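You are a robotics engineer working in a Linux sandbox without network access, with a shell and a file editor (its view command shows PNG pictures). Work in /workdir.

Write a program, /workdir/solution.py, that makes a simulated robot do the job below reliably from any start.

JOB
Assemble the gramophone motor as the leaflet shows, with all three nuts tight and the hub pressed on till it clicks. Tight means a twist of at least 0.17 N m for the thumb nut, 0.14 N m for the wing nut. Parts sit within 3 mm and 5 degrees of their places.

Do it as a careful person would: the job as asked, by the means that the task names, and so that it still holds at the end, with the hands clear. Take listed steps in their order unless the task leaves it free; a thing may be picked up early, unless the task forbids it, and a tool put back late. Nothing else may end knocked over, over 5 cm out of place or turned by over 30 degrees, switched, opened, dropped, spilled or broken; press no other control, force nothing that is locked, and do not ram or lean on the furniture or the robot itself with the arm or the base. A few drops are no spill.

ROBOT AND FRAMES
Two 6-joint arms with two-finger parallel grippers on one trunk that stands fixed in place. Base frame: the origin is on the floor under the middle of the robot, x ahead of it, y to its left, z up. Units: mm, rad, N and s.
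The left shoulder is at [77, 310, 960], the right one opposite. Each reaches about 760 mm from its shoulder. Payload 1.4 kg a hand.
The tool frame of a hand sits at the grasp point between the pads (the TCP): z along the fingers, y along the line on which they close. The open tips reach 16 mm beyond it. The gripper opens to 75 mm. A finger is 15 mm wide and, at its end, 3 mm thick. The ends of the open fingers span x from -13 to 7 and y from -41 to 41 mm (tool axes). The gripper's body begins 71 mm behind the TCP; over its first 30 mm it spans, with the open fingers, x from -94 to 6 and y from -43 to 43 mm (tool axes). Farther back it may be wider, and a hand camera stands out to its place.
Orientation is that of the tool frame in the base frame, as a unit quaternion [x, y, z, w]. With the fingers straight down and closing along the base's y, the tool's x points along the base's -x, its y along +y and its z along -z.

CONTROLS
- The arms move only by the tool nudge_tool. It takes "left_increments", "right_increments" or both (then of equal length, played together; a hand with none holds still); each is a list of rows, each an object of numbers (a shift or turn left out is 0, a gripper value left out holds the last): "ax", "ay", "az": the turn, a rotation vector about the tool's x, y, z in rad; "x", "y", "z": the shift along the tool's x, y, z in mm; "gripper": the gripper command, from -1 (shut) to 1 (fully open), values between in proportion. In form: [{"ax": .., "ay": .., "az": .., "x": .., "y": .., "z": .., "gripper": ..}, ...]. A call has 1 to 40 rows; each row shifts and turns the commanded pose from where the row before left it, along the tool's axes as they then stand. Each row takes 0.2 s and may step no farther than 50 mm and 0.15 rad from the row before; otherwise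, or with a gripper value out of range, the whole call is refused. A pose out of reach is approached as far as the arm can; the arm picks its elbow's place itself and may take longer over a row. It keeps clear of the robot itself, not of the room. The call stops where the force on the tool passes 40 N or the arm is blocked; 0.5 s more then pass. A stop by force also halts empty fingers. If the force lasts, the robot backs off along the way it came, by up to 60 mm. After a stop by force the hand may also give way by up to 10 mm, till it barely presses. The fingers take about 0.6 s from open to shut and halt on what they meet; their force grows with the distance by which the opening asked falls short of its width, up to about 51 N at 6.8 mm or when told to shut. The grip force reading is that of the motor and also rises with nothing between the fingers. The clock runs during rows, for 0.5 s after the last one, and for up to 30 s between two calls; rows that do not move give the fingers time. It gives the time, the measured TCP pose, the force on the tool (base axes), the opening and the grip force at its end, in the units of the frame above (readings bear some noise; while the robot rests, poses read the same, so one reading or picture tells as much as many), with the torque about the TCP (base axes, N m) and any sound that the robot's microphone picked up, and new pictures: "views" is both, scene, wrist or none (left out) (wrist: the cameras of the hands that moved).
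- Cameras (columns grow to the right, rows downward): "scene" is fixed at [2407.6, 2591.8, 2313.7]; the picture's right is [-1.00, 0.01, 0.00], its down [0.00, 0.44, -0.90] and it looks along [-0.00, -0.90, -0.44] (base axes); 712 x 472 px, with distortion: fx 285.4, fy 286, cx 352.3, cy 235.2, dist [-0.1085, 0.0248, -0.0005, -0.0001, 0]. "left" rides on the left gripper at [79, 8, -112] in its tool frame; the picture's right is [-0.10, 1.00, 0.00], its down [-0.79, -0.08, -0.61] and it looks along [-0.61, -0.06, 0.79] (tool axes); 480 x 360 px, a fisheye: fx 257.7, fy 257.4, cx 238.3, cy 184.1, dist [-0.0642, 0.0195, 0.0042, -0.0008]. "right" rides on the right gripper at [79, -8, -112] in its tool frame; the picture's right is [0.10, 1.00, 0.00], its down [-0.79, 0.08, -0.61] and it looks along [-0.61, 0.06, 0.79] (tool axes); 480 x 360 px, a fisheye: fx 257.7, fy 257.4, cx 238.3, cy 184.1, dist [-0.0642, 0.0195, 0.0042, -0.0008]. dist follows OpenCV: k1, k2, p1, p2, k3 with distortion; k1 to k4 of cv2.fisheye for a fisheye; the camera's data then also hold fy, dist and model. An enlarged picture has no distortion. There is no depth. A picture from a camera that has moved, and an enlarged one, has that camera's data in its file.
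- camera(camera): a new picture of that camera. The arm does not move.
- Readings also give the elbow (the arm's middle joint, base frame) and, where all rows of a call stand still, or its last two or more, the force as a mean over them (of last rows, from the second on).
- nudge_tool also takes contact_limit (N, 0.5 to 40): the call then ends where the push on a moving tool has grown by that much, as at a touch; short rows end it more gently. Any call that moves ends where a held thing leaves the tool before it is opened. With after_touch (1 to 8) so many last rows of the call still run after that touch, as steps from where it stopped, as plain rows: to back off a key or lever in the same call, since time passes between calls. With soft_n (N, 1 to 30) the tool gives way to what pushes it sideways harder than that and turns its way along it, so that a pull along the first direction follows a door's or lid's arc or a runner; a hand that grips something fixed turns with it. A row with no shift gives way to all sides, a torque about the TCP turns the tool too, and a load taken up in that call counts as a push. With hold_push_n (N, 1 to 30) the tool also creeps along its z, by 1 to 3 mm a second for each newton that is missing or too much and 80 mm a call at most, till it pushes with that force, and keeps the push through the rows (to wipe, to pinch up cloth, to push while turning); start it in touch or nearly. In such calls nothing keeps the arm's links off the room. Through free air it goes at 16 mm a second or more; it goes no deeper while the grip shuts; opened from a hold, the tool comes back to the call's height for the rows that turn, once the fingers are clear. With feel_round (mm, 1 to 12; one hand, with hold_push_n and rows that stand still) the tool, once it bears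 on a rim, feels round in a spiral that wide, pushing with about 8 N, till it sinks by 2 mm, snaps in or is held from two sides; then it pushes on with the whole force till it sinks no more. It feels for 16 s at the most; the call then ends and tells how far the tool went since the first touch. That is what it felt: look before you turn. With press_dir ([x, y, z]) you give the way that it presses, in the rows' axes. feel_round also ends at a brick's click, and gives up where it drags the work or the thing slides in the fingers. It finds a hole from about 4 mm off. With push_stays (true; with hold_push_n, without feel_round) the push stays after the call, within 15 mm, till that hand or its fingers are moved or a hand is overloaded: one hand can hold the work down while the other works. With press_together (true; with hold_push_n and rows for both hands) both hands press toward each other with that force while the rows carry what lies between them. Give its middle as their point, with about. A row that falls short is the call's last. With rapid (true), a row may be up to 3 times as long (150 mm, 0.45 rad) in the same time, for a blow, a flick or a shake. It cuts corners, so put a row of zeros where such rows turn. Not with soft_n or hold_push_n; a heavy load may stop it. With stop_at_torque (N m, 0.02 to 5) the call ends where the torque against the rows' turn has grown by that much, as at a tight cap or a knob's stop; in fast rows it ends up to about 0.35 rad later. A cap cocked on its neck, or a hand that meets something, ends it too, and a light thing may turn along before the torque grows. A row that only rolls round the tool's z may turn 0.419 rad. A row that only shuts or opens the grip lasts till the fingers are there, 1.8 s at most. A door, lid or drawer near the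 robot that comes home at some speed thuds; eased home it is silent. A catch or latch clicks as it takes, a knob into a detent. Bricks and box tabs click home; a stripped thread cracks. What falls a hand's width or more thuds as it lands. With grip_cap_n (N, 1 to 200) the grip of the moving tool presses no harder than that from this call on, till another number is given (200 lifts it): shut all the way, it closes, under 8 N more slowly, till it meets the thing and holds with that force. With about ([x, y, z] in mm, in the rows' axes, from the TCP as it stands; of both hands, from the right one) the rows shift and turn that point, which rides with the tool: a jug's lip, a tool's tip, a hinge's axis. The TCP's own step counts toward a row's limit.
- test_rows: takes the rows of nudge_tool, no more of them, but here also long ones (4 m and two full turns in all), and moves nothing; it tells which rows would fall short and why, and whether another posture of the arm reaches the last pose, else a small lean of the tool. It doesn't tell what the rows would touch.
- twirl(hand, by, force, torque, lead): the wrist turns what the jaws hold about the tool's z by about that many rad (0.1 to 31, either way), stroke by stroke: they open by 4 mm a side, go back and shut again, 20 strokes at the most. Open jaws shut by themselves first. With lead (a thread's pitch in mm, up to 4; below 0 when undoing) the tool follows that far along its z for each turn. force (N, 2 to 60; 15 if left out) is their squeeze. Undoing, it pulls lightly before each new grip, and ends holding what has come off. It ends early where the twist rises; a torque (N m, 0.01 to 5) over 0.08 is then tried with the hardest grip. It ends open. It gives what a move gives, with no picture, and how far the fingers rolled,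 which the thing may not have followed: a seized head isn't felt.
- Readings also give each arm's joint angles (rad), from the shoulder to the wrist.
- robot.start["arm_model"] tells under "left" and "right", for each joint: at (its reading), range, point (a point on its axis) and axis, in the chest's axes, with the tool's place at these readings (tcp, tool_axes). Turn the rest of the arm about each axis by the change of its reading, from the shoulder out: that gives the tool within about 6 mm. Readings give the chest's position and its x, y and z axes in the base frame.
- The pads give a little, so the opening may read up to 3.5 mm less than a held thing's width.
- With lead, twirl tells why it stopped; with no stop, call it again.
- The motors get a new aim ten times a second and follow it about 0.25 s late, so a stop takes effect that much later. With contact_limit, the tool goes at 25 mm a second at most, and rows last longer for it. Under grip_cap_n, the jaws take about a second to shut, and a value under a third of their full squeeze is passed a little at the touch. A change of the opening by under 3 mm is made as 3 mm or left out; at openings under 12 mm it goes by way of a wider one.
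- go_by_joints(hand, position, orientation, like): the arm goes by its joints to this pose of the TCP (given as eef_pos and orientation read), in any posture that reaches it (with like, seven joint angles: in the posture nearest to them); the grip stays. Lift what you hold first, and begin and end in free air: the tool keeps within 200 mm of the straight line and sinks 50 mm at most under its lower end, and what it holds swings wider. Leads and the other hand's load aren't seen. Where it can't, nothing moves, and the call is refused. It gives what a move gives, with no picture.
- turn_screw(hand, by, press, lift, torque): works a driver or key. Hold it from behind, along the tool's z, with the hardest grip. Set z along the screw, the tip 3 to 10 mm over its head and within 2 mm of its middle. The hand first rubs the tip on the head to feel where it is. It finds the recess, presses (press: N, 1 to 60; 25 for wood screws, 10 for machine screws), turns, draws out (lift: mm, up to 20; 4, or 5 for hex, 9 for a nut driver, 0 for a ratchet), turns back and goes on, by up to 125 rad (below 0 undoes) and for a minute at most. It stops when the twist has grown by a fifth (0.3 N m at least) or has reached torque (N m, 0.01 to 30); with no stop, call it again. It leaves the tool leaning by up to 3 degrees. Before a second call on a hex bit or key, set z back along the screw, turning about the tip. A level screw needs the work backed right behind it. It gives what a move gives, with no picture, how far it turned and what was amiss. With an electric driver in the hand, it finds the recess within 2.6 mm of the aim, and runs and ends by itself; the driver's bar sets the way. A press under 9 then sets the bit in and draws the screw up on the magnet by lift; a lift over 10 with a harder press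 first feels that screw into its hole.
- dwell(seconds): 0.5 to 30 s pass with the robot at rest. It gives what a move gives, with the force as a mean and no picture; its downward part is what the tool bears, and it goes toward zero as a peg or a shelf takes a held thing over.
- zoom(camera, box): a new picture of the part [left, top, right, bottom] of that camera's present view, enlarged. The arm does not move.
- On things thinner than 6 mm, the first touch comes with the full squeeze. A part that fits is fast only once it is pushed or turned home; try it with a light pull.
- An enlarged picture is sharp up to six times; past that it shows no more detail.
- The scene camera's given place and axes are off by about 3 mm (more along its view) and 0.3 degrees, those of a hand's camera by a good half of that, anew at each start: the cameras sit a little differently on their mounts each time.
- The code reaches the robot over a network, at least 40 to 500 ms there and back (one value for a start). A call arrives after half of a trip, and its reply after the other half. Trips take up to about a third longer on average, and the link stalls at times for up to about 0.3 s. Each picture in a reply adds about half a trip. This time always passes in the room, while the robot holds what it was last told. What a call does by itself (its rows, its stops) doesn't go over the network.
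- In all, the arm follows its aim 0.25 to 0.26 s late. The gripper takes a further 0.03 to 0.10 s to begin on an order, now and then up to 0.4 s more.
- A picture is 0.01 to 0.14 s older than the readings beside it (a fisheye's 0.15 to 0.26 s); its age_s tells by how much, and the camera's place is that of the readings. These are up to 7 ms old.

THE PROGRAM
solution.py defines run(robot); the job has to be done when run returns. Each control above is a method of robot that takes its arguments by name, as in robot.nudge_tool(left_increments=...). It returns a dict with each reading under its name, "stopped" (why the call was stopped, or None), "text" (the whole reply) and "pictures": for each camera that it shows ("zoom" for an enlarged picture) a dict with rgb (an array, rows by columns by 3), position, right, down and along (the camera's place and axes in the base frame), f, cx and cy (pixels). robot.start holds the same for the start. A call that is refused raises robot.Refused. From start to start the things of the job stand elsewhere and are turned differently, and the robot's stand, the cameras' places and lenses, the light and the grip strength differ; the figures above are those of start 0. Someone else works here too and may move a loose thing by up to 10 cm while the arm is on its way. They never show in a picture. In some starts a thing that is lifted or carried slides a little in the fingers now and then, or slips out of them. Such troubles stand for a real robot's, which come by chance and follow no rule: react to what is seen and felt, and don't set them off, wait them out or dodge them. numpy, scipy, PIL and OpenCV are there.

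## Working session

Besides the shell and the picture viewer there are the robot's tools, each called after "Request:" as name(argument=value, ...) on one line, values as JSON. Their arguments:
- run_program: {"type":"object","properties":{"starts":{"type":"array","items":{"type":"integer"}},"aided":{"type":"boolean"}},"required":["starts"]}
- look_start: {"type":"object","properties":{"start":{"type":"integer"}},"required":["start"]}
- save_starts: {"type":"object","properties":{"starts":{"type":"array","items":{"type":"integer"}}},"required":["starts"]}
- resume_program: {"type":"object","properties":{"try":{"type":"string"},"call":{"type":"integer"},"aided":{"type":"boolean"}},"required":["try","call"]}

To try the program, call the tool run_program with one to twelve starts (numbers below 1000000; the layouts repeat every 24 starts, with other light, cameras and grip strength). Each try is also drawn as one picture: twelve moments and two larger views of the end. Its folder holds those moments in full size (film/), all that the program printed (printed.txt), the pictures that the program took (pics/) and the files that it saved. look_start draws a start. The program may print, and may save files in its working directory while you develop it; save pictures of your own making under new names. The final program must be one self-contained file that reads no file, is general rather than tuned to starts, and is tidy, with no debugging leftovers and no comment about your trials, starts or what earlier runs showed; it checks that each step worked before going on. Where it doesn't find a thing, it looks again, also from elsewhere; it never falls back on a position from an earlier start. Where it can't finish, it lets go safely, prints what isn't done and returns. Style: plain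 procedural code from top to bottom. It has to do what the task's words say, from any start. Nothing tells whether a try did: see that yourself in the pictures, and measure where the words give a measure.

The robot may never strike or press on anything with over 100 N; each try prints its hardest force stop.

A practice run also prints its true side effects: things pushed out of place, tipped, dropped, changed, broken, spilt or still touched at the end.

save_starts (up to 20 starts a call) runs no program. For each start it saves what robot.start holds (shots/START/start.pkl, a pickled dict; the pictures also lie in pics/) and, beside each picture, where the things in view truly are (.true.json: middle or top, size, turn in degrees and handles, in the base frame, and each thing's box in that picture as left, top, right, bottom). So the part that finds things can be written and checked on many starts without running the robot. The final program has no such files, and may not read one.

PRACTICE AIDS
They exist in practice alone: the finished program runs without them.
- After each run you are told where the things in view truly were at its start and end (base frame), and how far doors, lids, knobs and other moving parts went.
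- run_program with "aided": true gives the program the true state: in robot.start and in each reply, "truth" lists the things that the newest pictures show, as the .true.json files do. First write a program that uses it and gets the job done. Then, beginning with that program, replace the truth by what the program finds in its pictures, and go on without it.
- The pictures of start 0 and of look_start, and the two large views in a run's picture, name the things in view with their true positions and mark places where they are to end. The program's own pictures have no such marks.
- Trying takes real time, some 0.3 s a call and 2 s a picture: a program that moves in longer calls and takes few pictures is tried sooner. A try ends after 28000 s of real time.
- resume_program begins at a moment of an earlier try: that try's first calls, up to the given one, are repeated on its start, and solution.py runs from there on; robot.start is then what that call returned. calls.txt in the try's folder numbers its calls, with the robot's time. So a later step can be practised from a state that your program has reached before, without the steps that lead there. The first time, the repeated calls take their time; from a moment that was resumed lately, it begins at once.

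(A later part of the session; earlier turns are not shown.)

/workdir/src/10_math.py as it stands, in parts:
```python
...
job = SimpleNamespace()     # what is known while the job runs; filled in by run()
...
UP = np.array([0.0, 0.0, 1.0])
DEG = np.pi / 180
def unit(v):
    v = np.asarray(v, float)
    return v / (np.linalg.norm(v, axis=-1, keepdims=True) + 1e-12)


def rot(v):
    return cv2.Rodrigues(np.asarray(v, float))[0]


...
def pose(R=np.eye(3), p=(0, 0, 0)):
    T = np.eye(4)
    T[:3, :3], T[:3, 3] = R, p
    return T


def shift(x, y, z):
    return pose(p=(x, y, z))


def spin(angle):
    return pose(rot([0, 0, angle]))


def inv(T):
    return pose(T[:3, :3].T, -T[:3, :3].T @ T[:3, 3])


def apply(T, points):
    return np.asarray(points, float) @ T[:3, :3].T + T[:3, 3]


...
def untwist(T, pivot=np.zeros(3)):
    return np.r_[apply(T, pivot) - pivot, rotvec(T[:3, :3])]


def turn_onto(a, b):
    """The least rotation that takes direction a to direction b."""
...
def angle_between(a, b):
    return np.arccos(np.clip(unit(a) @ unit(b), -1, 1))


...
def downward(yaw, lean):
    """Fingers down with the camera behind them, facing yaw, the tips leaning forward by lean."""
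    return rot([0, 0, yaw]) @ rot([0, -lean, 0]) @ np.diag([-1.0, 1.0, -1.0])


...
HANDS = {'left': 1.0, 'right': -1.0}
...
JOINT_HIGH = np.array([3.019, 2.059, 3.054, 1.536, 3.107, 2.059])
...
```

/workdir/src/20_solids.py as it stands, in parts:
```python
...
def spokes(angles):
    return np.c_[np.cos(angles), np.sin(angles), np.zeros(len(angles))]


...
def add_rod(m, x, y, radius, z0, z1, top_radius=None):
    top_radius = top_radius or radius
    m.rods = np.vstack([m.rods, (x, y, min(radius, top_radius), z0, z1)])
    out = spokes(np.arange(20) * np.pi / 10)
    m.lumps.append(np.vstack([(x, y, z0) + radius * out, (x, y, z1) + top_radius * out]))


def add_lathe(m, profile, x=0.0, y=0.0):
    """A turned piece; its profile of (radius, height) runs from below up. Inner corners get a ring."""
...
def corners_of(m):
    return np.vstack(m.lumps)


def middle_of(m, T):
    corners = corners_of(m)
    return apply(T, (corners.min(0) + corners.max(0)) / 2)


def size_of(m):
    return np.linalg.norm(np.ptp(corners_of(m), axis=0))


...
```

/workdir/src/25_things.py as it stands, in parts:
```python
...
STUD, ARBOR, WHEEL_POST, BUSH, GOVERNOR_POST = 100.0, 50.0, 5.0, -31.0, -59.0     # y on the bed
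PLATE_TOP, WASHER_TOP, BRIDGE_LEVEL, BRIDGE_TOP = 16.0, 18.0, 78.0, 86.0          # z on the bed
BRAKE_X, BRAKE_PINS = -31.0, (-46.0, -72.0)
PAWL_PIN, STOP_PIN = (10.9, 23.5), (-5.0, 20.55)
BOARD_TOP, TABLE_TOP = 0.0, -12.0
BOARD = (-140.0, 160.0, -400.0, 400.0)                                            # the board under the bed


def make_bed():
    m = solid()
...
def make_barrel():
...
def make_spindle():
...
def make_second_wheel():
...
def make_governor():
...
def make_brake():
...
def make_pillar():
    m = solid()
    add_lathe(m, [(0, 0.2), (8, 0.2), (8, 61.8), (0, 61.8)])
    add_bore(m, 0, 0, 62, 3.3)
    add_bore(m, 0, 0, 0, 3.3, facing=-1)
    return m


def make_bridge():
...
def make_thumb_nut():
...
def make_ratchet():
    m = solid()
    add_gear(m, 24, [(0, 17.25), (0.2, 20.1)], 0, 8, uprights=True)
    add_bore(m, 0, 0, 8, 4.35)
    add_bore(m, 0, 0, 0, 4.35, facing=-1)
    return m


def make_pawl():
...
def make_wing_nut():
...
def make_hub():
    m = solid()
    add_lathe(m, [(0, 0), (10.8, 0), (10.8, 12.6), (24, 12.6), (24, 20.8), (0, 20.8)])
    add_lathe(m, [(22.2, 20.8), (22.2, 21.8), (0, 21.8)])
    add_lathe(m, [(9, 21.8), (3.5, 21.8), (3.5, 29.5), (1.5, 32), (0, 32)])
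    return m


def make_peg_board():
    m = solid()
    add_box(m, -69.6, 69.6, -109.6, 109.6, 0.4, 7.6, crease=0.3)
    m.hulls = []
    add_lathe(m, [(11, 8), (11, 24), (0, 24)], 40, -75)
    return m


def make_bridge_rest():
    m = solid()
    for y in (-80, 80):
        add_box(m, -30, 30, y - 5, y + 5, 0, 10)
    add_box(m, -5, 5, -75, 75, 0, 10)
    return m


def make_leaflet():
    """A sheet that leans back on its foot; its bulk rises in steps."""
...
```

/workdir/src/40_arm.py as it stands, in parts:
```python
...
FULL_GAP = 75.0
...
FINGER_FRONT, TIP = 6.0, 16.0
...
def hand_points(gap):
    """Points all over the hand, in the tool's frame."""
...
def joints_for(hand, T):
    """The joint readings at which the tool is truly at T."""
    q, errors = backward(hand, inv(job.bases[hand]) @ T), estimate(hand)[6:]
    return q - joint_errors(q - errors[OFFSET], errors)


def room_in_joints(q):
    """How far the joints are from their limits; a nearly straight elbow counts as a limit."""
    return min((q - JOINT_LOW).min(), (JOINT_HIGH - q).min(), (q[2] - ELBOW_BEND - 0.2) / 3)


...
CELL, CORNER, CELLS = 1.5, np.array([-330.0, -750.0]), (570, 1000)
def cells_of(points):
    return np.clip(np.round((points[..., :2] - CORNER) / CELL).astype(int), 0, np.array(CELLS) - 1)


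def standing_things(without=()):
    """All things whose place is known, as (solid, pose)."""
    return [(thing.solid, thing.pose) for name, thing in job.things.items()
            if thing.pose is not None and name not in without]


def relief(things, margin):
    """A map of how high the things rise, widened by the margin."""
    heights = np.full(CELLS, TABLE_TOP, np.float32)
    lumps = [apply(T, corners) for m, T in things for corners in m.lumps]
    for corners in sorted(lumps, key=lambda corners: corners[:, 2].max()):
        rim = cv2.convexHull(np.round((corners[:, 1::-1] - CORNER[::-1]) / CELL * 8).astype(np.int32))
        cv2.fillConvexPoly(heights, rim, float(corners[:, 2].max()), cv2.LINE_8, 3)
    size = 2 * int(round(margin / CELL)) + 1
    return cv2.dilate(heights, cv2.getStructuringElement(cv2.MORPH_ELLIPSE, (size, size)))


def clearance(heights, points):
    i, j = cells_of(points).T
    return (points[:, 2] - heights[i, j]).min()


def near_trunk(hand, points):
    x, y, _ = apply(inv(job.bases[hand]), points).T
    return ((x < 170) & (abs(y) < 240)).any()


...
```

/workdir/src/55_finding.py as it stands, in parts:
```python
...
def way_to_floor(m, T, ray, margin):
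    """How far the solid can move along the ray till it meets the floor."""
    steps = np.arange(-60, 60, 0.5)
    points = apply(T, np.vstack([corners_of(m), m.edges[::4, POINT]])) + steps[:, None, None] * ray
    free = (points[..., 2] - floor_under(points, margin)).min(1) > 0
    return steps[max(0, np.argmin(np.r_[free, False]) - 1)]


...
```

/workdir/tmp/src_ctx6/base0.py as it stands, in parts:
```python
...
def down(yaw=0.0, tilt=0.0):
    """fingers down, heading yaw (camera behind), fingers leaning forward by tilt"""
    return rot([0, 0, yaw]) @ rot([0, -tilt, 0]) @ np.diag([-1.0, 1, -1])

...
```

View /workdir/tmp/m.jpg

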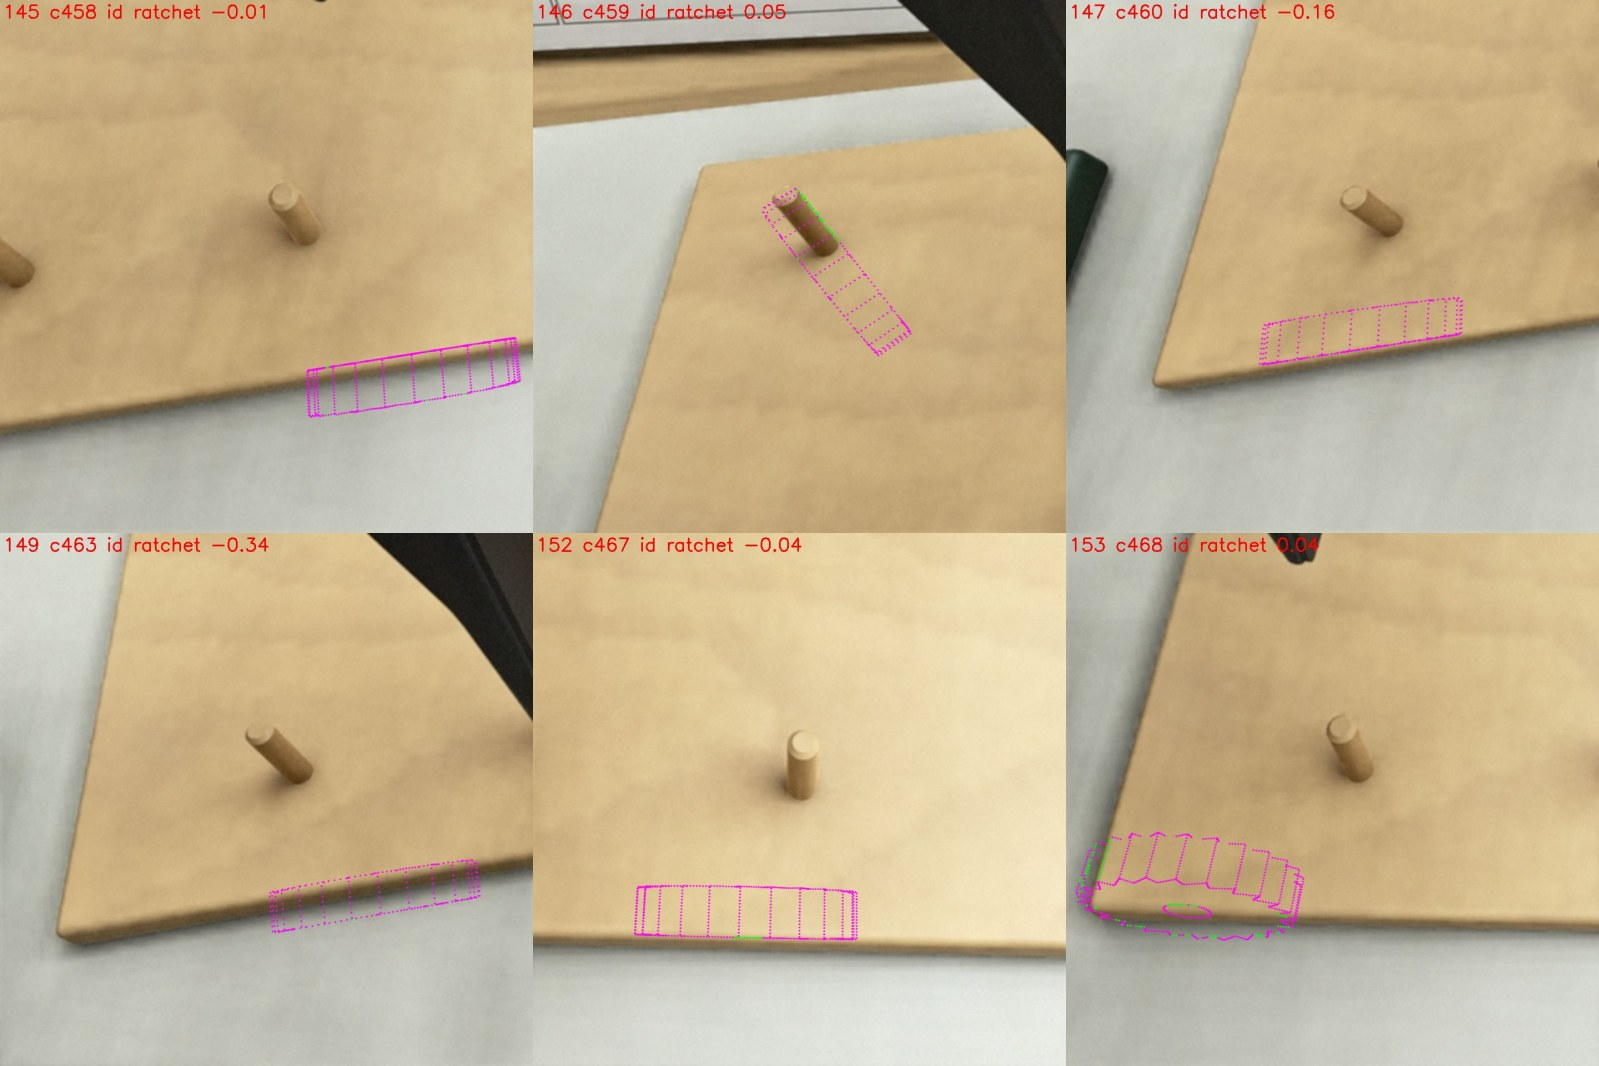

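```bash
cd /workdir && mkdir -p old && cp -r src old/src_035 && cat > src/60_grips.py <<'E'
# ---------------------------------------------------------------- the parts, and how they can be held

ANY_TURN = [spin(angle) for angle in np.arange(24) * np.pi / 12]
LEAN_STEP, LEAN_STEPS = 5 * DEG, 72


def part(m, weight, seat, rise, grips, likes=ANY_TURN, thread=0.0, tight=0.0):
    """seat is where it belongs and rise how far above that it meets its post. likes are the motions that
    leave it the same. A nut slides down till thread mm over its seat, and is tightened to tight N m."""
    longest = np.ptp(corners_of(m), axis=0)[2 if len(likes) > 1 else 1:].max()
    centre = np.average([lump.mean(0) for lump in m.lumps], 0, [ConvexHull(lump).volume for lump in m.lumps])
    planes = ConvexHull(corners_of(m) - centre).equations
    return SimpleNamespace(solid=m, pose=None, fixed=False, weight=weight, seat=seat, rise=rise, grips=grips,
                           likes=likes, thread=thread, tight=tight, longest=longest, failures=[],
                           faces=planes[:, :3] / -planes[:, 3:])


def is_round(thing):
    return len(thing.likes) > 2


def round_grip(level, width, bite, cost=0.0):
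    """bite is how far the tips reach past the grip's centre."""
    return [SimpleNamespace(centre=(0, 0, level), facing=0, width=width, bite=bite, cost=cost)]


def flat_grip(centre, facing, width, bite, cost=0.0):
    return [SimpleNamespace(centre=centre, facing=facing + turn, width=width, bite=bite, cost=cost) for turn in (0, np.pi)]


def make_parts():
    """The parts in the leaflet's order."""
    pillar, nut, one_way = round_grip(46, 16, 14), round_grip(9, 23.4, 6), [np.eye(4)]
    either_end = ANY_TURN + [pose(rot([np.pi, 0, 0]), (0, 0, 62)) @ T for T in ANY_TURN]
    return {
        'barrel': part(make_barrel(), 3.6, shift(0, ARBOR, WASHER_TOP), 87, round_grip(24, 58, 8) + round_grip(2, 72, 6, 3)),
        'spindle': part(make_spindle(), 0.5, shift(0, BUSH, PLATE_TOP), 20,
                        round_grip(74, 6.9, 14) + round_grip(42, 17, 5, 1.5)),
        'second wheel': part(make_second_wheel(), 1.4, shift(0, WHEEL_POST, WASHER_TOP), 67,
                             round_grip(50, 17.7, 6) + round_grip(18, 12.6, 6, 1.5) + round_grip(38, 55, 6, 2)),
        'governor': part(make_governor(), 0.75, shift(0, GOVERNOR_POST, WASHER_TOP), 67,
                         round_grip(54, 32, 9) + round_grip(8, 10, 5, 1.5)),
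        'brake': part(make_brake(), 0.5, shift(BRAKE_X, np.mean(BRAKE_PINS), PLATE_TOP), 9,
                      flat_grip((-2, 0, 47), 0, 13.6, 11) + flat_grip((0.5, 0, 32), np.pi / 2, 12.6, 6, 1.5), one_way),
        'left pillar': part(make_pillar(), 0.75, shift(0, STUD, PLATE_TOP), 87, pillar, either_end),
        'right pillar': part(make_pillar(), 0.75, shift(0, -STUD, PLATE_TOP), 87, pillar, either_end),
        'bridge': part(make_bridge(), 2.0, shift(0, 0, BRIDGE_LEVEL), 28, flat_grip((0, 0, 4), np.pi / 2, 40, 7), one_way),
        'left thumb nut': part(make_thumb_nut(), 0.3, shift(0, STUD, BRIDGE_TOP), 17, nut, thread=6, tight=0.3),
        'right thumb nut': part(make_thumb_nut(), 0.3, shift(0, -STUD, BRIDGE_TOP), 17, nut, thread=6, tight=0.3),
        'pawl': part(make_pawl(), 0.1, shift(*PAWL_PIN, BRIDGE_TOP) @ spin(167 * DEG), 11,
                     flat_grip((1, 0, 6), 0, 10.9, 4) + flat_grip((7.5, 0, 5), np.pi / 2, 26, 4, 1), one_way),
        'ratchet': part(make_ratchet(), 0.4, shift(0, ARBOR, BRIDGE_TOP), 19, round_grip(5, 37.5, 4)),
        'wing nut': part(make_wing_nut(), 0.2, shift(0, ARBOR, BRIDGE_TOP + 8), 11, flat_grip((0, 0, 14), 0, 41.8, 7),
                         [spin(0), spin(np.pi)], thread=6, tight=0.25),
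        'hub': part(make_hub(), 0.8, shift(0, BUSH, 94), 12, round_grip(17, 48, 7) + round_grip(5, 21.6, 4, 1.5)),
    }


def make_stands():
    """What else stands on the bench: in which region, which hand looks for it from where, and what is on it."""
    def stand(m, region, hand, lookout, load):
        return SimpleNamespace(solid=m, pose=None, fixed=False, region=region, hand=hand, lookout=lookout, load=load)

    return {'bridge rest': stand(make_bridge_rest(), (0, 270, BOARD_TOP), 'left', (10, 270, 290), {'bridge': shift(0, 0, 10)}),
            'leaflet': stand(make_leaflet(), (220, 0, TABLE_TOP), 'left', (400, 60, 450), {}),
            'peg board': stand(make_peg_board(), (50, -270, BOARD_TOP), 'right', (65, -260, 290),
                               {name: shift(x, y, 8) for name, (x, y) in PEGS.items()})}


def settled(thing, side):
    """The side on which a part comes to rest when it is let go with the given side down."""
    for _ in range(12):
        side = unit(thing.faces[(thing.faces @ side).argmax()])
    return side


def same_side(thing, a, b):
    if is_round(thing):
        return any(abs(angle_between(T[:3, :3] @ a, UP) - angle_between(b, UP)) < 0.1 for T in thing.likes[::24])
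    return any(angle_between(T[:3, :3] @ a, b) < 0.35 for T in thing.likes)


@lru_cache(maxsize=None)
def rests(name):
    """The sides on which a part lies firmly, each with the slant, in steps, from which it falls back onto it."""
    thing, found = job.things[name], []
    for face in thing.faces[np.argsort(-np.linalg.norm(thing.faces, axis=1))]:
        side = settled(thing, face)
        if not any(same_side(thing, side, other) for other, _ in found):
            around = spokes(np.arange(8) * np.pi / 4) @ turn_onto(UP, side).T
            firm = [all(same_side(thing, settled(thing, rot(axis * (steps + 1.5) * LEAN_STEP) @ side), side) for axis in around)
                    for steps in range(7)]
            found.append((side, (firm + [False]).index(False) - 1))
    return [(side, slant) for side, slant in found if slant >= 0]


def grip_pose(grip, lean, bite):
    """The tool's pose in the part's frame; lean counts in steps."""
    return pose(downward(grip.facing, lean * LEAN_STEP), grip.centre) @ shift(0, 0, bite - TIP)


def touches(m, points, margin):
    x, y, radius, z0, z1 = m.rods.T
    inside = ((np.hypot(points[:, :1] - x, points[:, 1:2] - y) < radius + margin)
              & (points[:, 2:] > z0 - margin) & (points[:, 2:] < z1 + margin)).any()
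    return inside or any(((points @ planes[:, :3].T + planes[:, 3]) < margin).all(1).any() for planes in m.hulls)


@lru_cache(maxsize=None)
def own_grips(name):
    """The (grip, lean) in which the hand keeps clear of the part itself, with the tool's pose."""
    thing = job.things[name]
    every = [(number, lean, grip_pose(grip, lean, grip.bite)) for number, grip in enumerate(thing.grips)
             for lean in range(LEAN_STEPS)]
    return [(number, lean, G) for number, lean, G in every
            if not touches(thing.solid, apply(G, hand_points(thing.grips[number].width + 3)), 0.5)]


def reliefs(name):
    """The relief of all but one part: with a narrow margin, and with a comfortable one."""
    return [relief(standing_things([name]), margin) for margin in (2, 7)]


def headroom(T, points, heights):
    """How high the hand is over the things; only its tips may come close."""
    return clearance(heights, apply(T, points) - np.outer(np.clip((TIP - 4 - points[:, 2]) / 4, 0, 4), UP))


def strain(hand, T, rise, weight):
    """How awkward it is for the arm to carry a weight up and down from a pose; infinite if it cannot."""
    low = joints_for(hand, T)
    if room_in_joints(low) < 0.03:
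        return np.inf
    high = joints_for(hand, shift(0, 0, rise) @ T)
    room = min(room_in_joints(low), room_in_joints(high), JOINT_HIGH[3] - high[3] - 0.02 * weight)
    if room < 0.03:
        return np.inf
    return 0.08 / room + 0.15 * low[5] ** 2 + 0.5 * (low[4] - np.pi / 2) ** 2


def ways_to_hold(name, poses, rise, slack, maps, most_slant=0.6, hands=HANDS):
    """For each (hand, grip, lean), the easiest way to hold the part at one of the poses, with the
    fingers slack mm wider than it and the line on which they close nearly level."""
    thing, ways, ups = job.things[name], {}, np.array([T[2, :3] for T in poses])
    for number, lean, G in own_grips(name):
        grip = thing.grips[number]
        points = hand_points(min(grip.width + slack, FULL_GAP))
        tip_slopes, slants, steepnesses = (-ups @ G[:3, :3]).T
        for i in np.flatnonzero((steepnesses > np.cos(68 * DEG)) & (abs(slants) < most_slant)):
            costs = {hand: strain(hand, poses[i] @ G, rise, thing.weight) for hand in hands}
            if min(costs.values()) == np.inf:
                continue
            lift = max(0, 0.5 - headroom(poses[i] @ G, points, maps[0]))
            if lift > grip.bite * steepnesses[i] + 6 * abs(tip_slopes[i]) - 2.5:
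                continue
            tool = shift(0, 0, lift) @ poses[i] @ G
            cost = (grip.cost + 4 * (1 - steepnesses[i]) + 8 * max(0, tip_slopes[i] - 0.65) + abs(slants[i]) + 0.15 * lift
                    + np.clip(-headroom(tool, points, maps[1]) / 4, 0, 1)
                    + sum(np.linalg.norm(untwist(inv(failed) @ tool) / [30, 30, 30, 0.4, 0.4, 0.4]) < 1 for failed in thing.failures))
            for hand in hands:
                key = hand, number, lean
                if cost + costs[hand] < (ways[key].cost if key in ways else np.inf) and not near_trunk(hand, apply(tool, points)):
                    ways[key] = SimpleNamespace(cost=cost + costs[hand], pose=poses[i], up=tool[2, :3], lift=lift, rest=None)
    return ways


def best_move(name, picks, puts):
    """The cheapest grip that suits both ends, or None."""
    shared = [key for key in picks if key in puts]
    if not shared:
        return None
    hand, number, lean = key = min(shared, key=lambda key: picks[key].cost + puts[key].cost)
    pick, put, grip = picks[key], puts[key], job.things[name].grips[number]
    away = pick.lift * pick.up + max(0, put.lift - pick.lift * pick.up @ put.up) * put.up
    return SimpleNamespace(hand=hand, cost=pick.cost + put.cost, start=pick.pose, goal=put.pose, rest=put.rest,
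                           grip=grip_pose(grip, lean, grip.bite) @ pose(p=away), centre=grip.centre,
                           width=grip.width, bite=grip.bite)


def poses_like(thing, T):
    """The poses in which a part lies as at T; those of a round part include some with a level y axis."""
    if is_round(thing):
        x, y, z = T[:3, 2]
        T = pose(rot(np.arctan2(y, x) * UP) @ rot([0, np.arctan2(np.hypot(x, y), z), 0]), T[:3, 3])
    return [T @ like for like in thing.likes]


def seat_poses(thing):
    return [thing.seat @ turn for turn in (ANY_TURN if len(thing.likes) > 1 else thing.likes)]


def lowered(m, T, level):
    """The pose, moved up or down till the solid stands on that level."""
    return shift(0, 0, level - apply(T, corners_of(m))[:, 2].min()) @ T


def free_spots(radius, heights):
    """Roomy places on the board: one between the arms, and one before the left and the right arm."""
    room = cv2.distanceTransform((abs(heights - BOARD_TOP) < 1).astype(np.uint8), cv2.DIST_L2, 5) * CELL - radius
    places = np.indices(CELLS).transpose(1, 2, 0) * CELL + CORNER
    spots = []
    for y in (0, 260, -260):
        worth = np.minimum(room, 45) - 0.25 * np.linalg.norm(places - apply(job.bases['left'], (370, y, 750))[:2], axis=2)
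        spots.append(places[np.unravel_index(np.where(room > 6, worth, worth - 1000).argmax(), CELLS)])
    return spots


def stops_for(name, maps):
    """Where and how the part could be set down on the way to be gripped anew: the ways to hold it
    there, and by how many steps it may be set down aslant."""
    thing, stops = job.things[name], []
    for (x, y), hands in zip(free_spots(size_of(thing.solid) / 3, maps[0]), (HANDS, ['left'], ['right'])):
        for side, slant in rests(name):
            T = pose(turn_onto(side, -UP))
            T = lowered(thing.solid, pose(p=-middle_of(thing.solid, T)) @ T, BOARD_TOP)
            for turn in ANY_TURN[::24 if is_round(thing) and abs(side[2]) > 0.99 else 2]:
                poses = poses_like(thing, shift(x, y, 0) @ turn @ T)
                stops.append((ways_to_hold(name, poses, 45, 12, maps, 0.2, hands), slant))
    return stops


def with_set_downs(name, puts, stops):
    """Adds to the ways of putting the part those that set it down at a stop from which it can go on."""
    thing, more = job.things[name], dict(puts)
    for ways, most in stops:
        onward = best_move(name, ways, puts)
        for (hand, number, lean), way in ways.items() if onward else ():
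            grip = thing.grips[number]
            for slant in range(-most, most + 1):
                key = hand, number, (lean + slant) % LEAN_STEPS
                cost = way.cost + onward.cost + 2 + 2 / (most + 1) + 0.2 * abs(slant) + 2 * (slant / (most + 1)) ** 2
                if key not in more or cost < more[key].cost:
                    T = way.pose @ grip_pose(grip, lean, TIP) @ inv(grip_pose(grip, lean + slant, TIP))
                    more[key] = SimpleNamespace(cost=cost, pose=T, up=way.up, lift=way.lift, rest=way.pose)
    return more


def plan_move(name):
    """The next move that brings the part nearer to its seat: straight there, or to a stop on the way."""
    thing, maps = job.things[name], reliefs(name)
    lying = thing.pose if is_raised(name) else shift(0, 0, -way_to_floor(name, thing.pose, -UP)) @ thing.pose
    picks = ways_to_hold(name, poses_like(thing, lying), 45, 12, maps)
    puts = ways_to_hold(name, seat_poses(thing), thing.rise + 14, 8, maps)
    move = best_move(name, picks, puts)
    if picks and (move is None or move.cost > 5):
        stops = stops_for(name, maps)
        for _ in range(4):
            puts = with_set_downs(name, puts, stops)
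        move = best_move(name, picks, puts)
    return move

E
python3 - <<'E'
import re
p='/workdir/src/25_things.py'; s=open(p).read()
s=s.replace("""BOARD = (-140.0, 160.0, -400.0, 400.0)                                            # the board under the bed
""","""BOARD = (-140.0, 160.0, -400.0, 400.0)                                            # the board under the bed
PEGS = {'spindle': (40, -75), 'second wheel': (40, 75), 'governor': (40, -5), 'brake': (-35, -65),
        'left pillar': (-40, 60), 'right pillar': (-40, 0)}                       # places on the peg board
""")
s=s.replace("""    m.hulls = []
    add_lathe(m, [(11, 8), (11, 24), (0, 24)], 40, -75)
    return m
""","""    m.hulls = []
    add_lathe(m, [(11, 8), (11, 24), (0, 24)], *PEGS['spindle'])
    m.lumps.pop()
    for x, y, _ in np.r_[PEGS['spindle'], 0] + 8 * spokes(np.arange(8) * np.pi / 4):
        add_rod(m, x, y, 3, 8, 24)
    for name in ('second wheel', 'governor', 'left pillar', 'right pillar'):
        add_rod(m, *PEGS[name], 2.8, 8, 30)
    return m
""")
open(p,'w').write(s)
p='/workdir/src/40_arm.py'; s=open(p).read()
s=s.replace('''    """A map of how high the things rise, widened by the margin."""''','''    """A map of how high the things rise, widened by the margin or, if that is below zero, narrowed."""''')
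s=s.replace("""    size = 2 * int(round(margin / CELL)) + 1
    return cv2.dilate(heights, cv2.getStructuringElement(cv2.MORPH_ELLIPSE, (size, size)))
""","""    size = 2 * int(round(abs(margin) / CELL)) + 1
    disc = cv2.getStructuringElement(cv2.MORPH_ELLIPSE, (size, size))
    return cv2.dilate(heights, disc) if margin > 0 else cv2.erode(heights, disc)
""")
s=s.replace("""def clearance(heights, points):
    i, j = cells_of(points).T
    return (points[:, 2] - heights[i, j]).min()
""","""def level_under(heights, points):
    cells = cells_of(points)
    return heights[cells[..., 0], cells[..., 1]]


def clearance(heights, points):
    return (points[..., 2] - level_under(heights, points)).min(-1)
""")
open(p,'w').write(s)
E
grep -n "turns\|same_poses\|ON_FOOT\|ON_TOP\|grips\[" src/[1-8]*.py
```

```text
src/10_math.py:55:    """The motion that turns by x[3:] about the pivot and shifts by x[:3]."""
src/55_finding.py:77:    return max(same_poses(A, thing.turns), key=lambda T: np.trace(T[:3, :3].T @ B[:3, :3]))
src/55_finding.py:91:    def swept(turns, **options):
src/55_finding.py:92:        poses = [pose(R, middle - middle_of(m, pose(R))) for R in turns]
src/55_finding.py:101:    for side in (ON_FOOT, ON_TOP):
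src/55_finding.py:126:    for start, turns, bonus in ways:
src/55_finding.py:127:        result = fit([view], m, start, (8, 8, 8, *turns), search=1.5, blockers=blockers,
src/60_grips.py:116:            if not touches(thing.solid, apply(G, hand_points(thing.grips[number].width + 3)), 0.5)]
src/60_grips.py:146:        grip = thing.grips[number]
src/60_grips.py:173:    pick, put, grip = picks[key], puts[key], job.things[name].grips[number]
src/60_grips.py:228:            grip = thing.grips[number]
src/70_handling.py:13:    guesses = same_poses(thing.pose, np.linspace(-turn, turn, 2 * int(turn / 0.06) + 1))
src/70_handling.py:64:    return thing.seat if len(thing.turns) == 1 else pose(p=thing.seat[:3, 3]) @ spin(heading(thing.pose))
src/70_handling.py:179:    """Rocks the hand a little about a point, and turns it to and fro about the upright there."""
src/75_fastening.py:24:    """Sets the fingers, then turns the hand about the nut's axis to an angle. Tells whether it stopped early."""
src/75_fastening.py:46:    hand, width = plan.hand, thing.grips[0][2]
src/80_job.py:60:    return height < 2.5 and (len(thing.turns) > 1 or abs(wrap(heading(thing.pose) - heading(thing.seat))) < 3.5 * DEG)
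```

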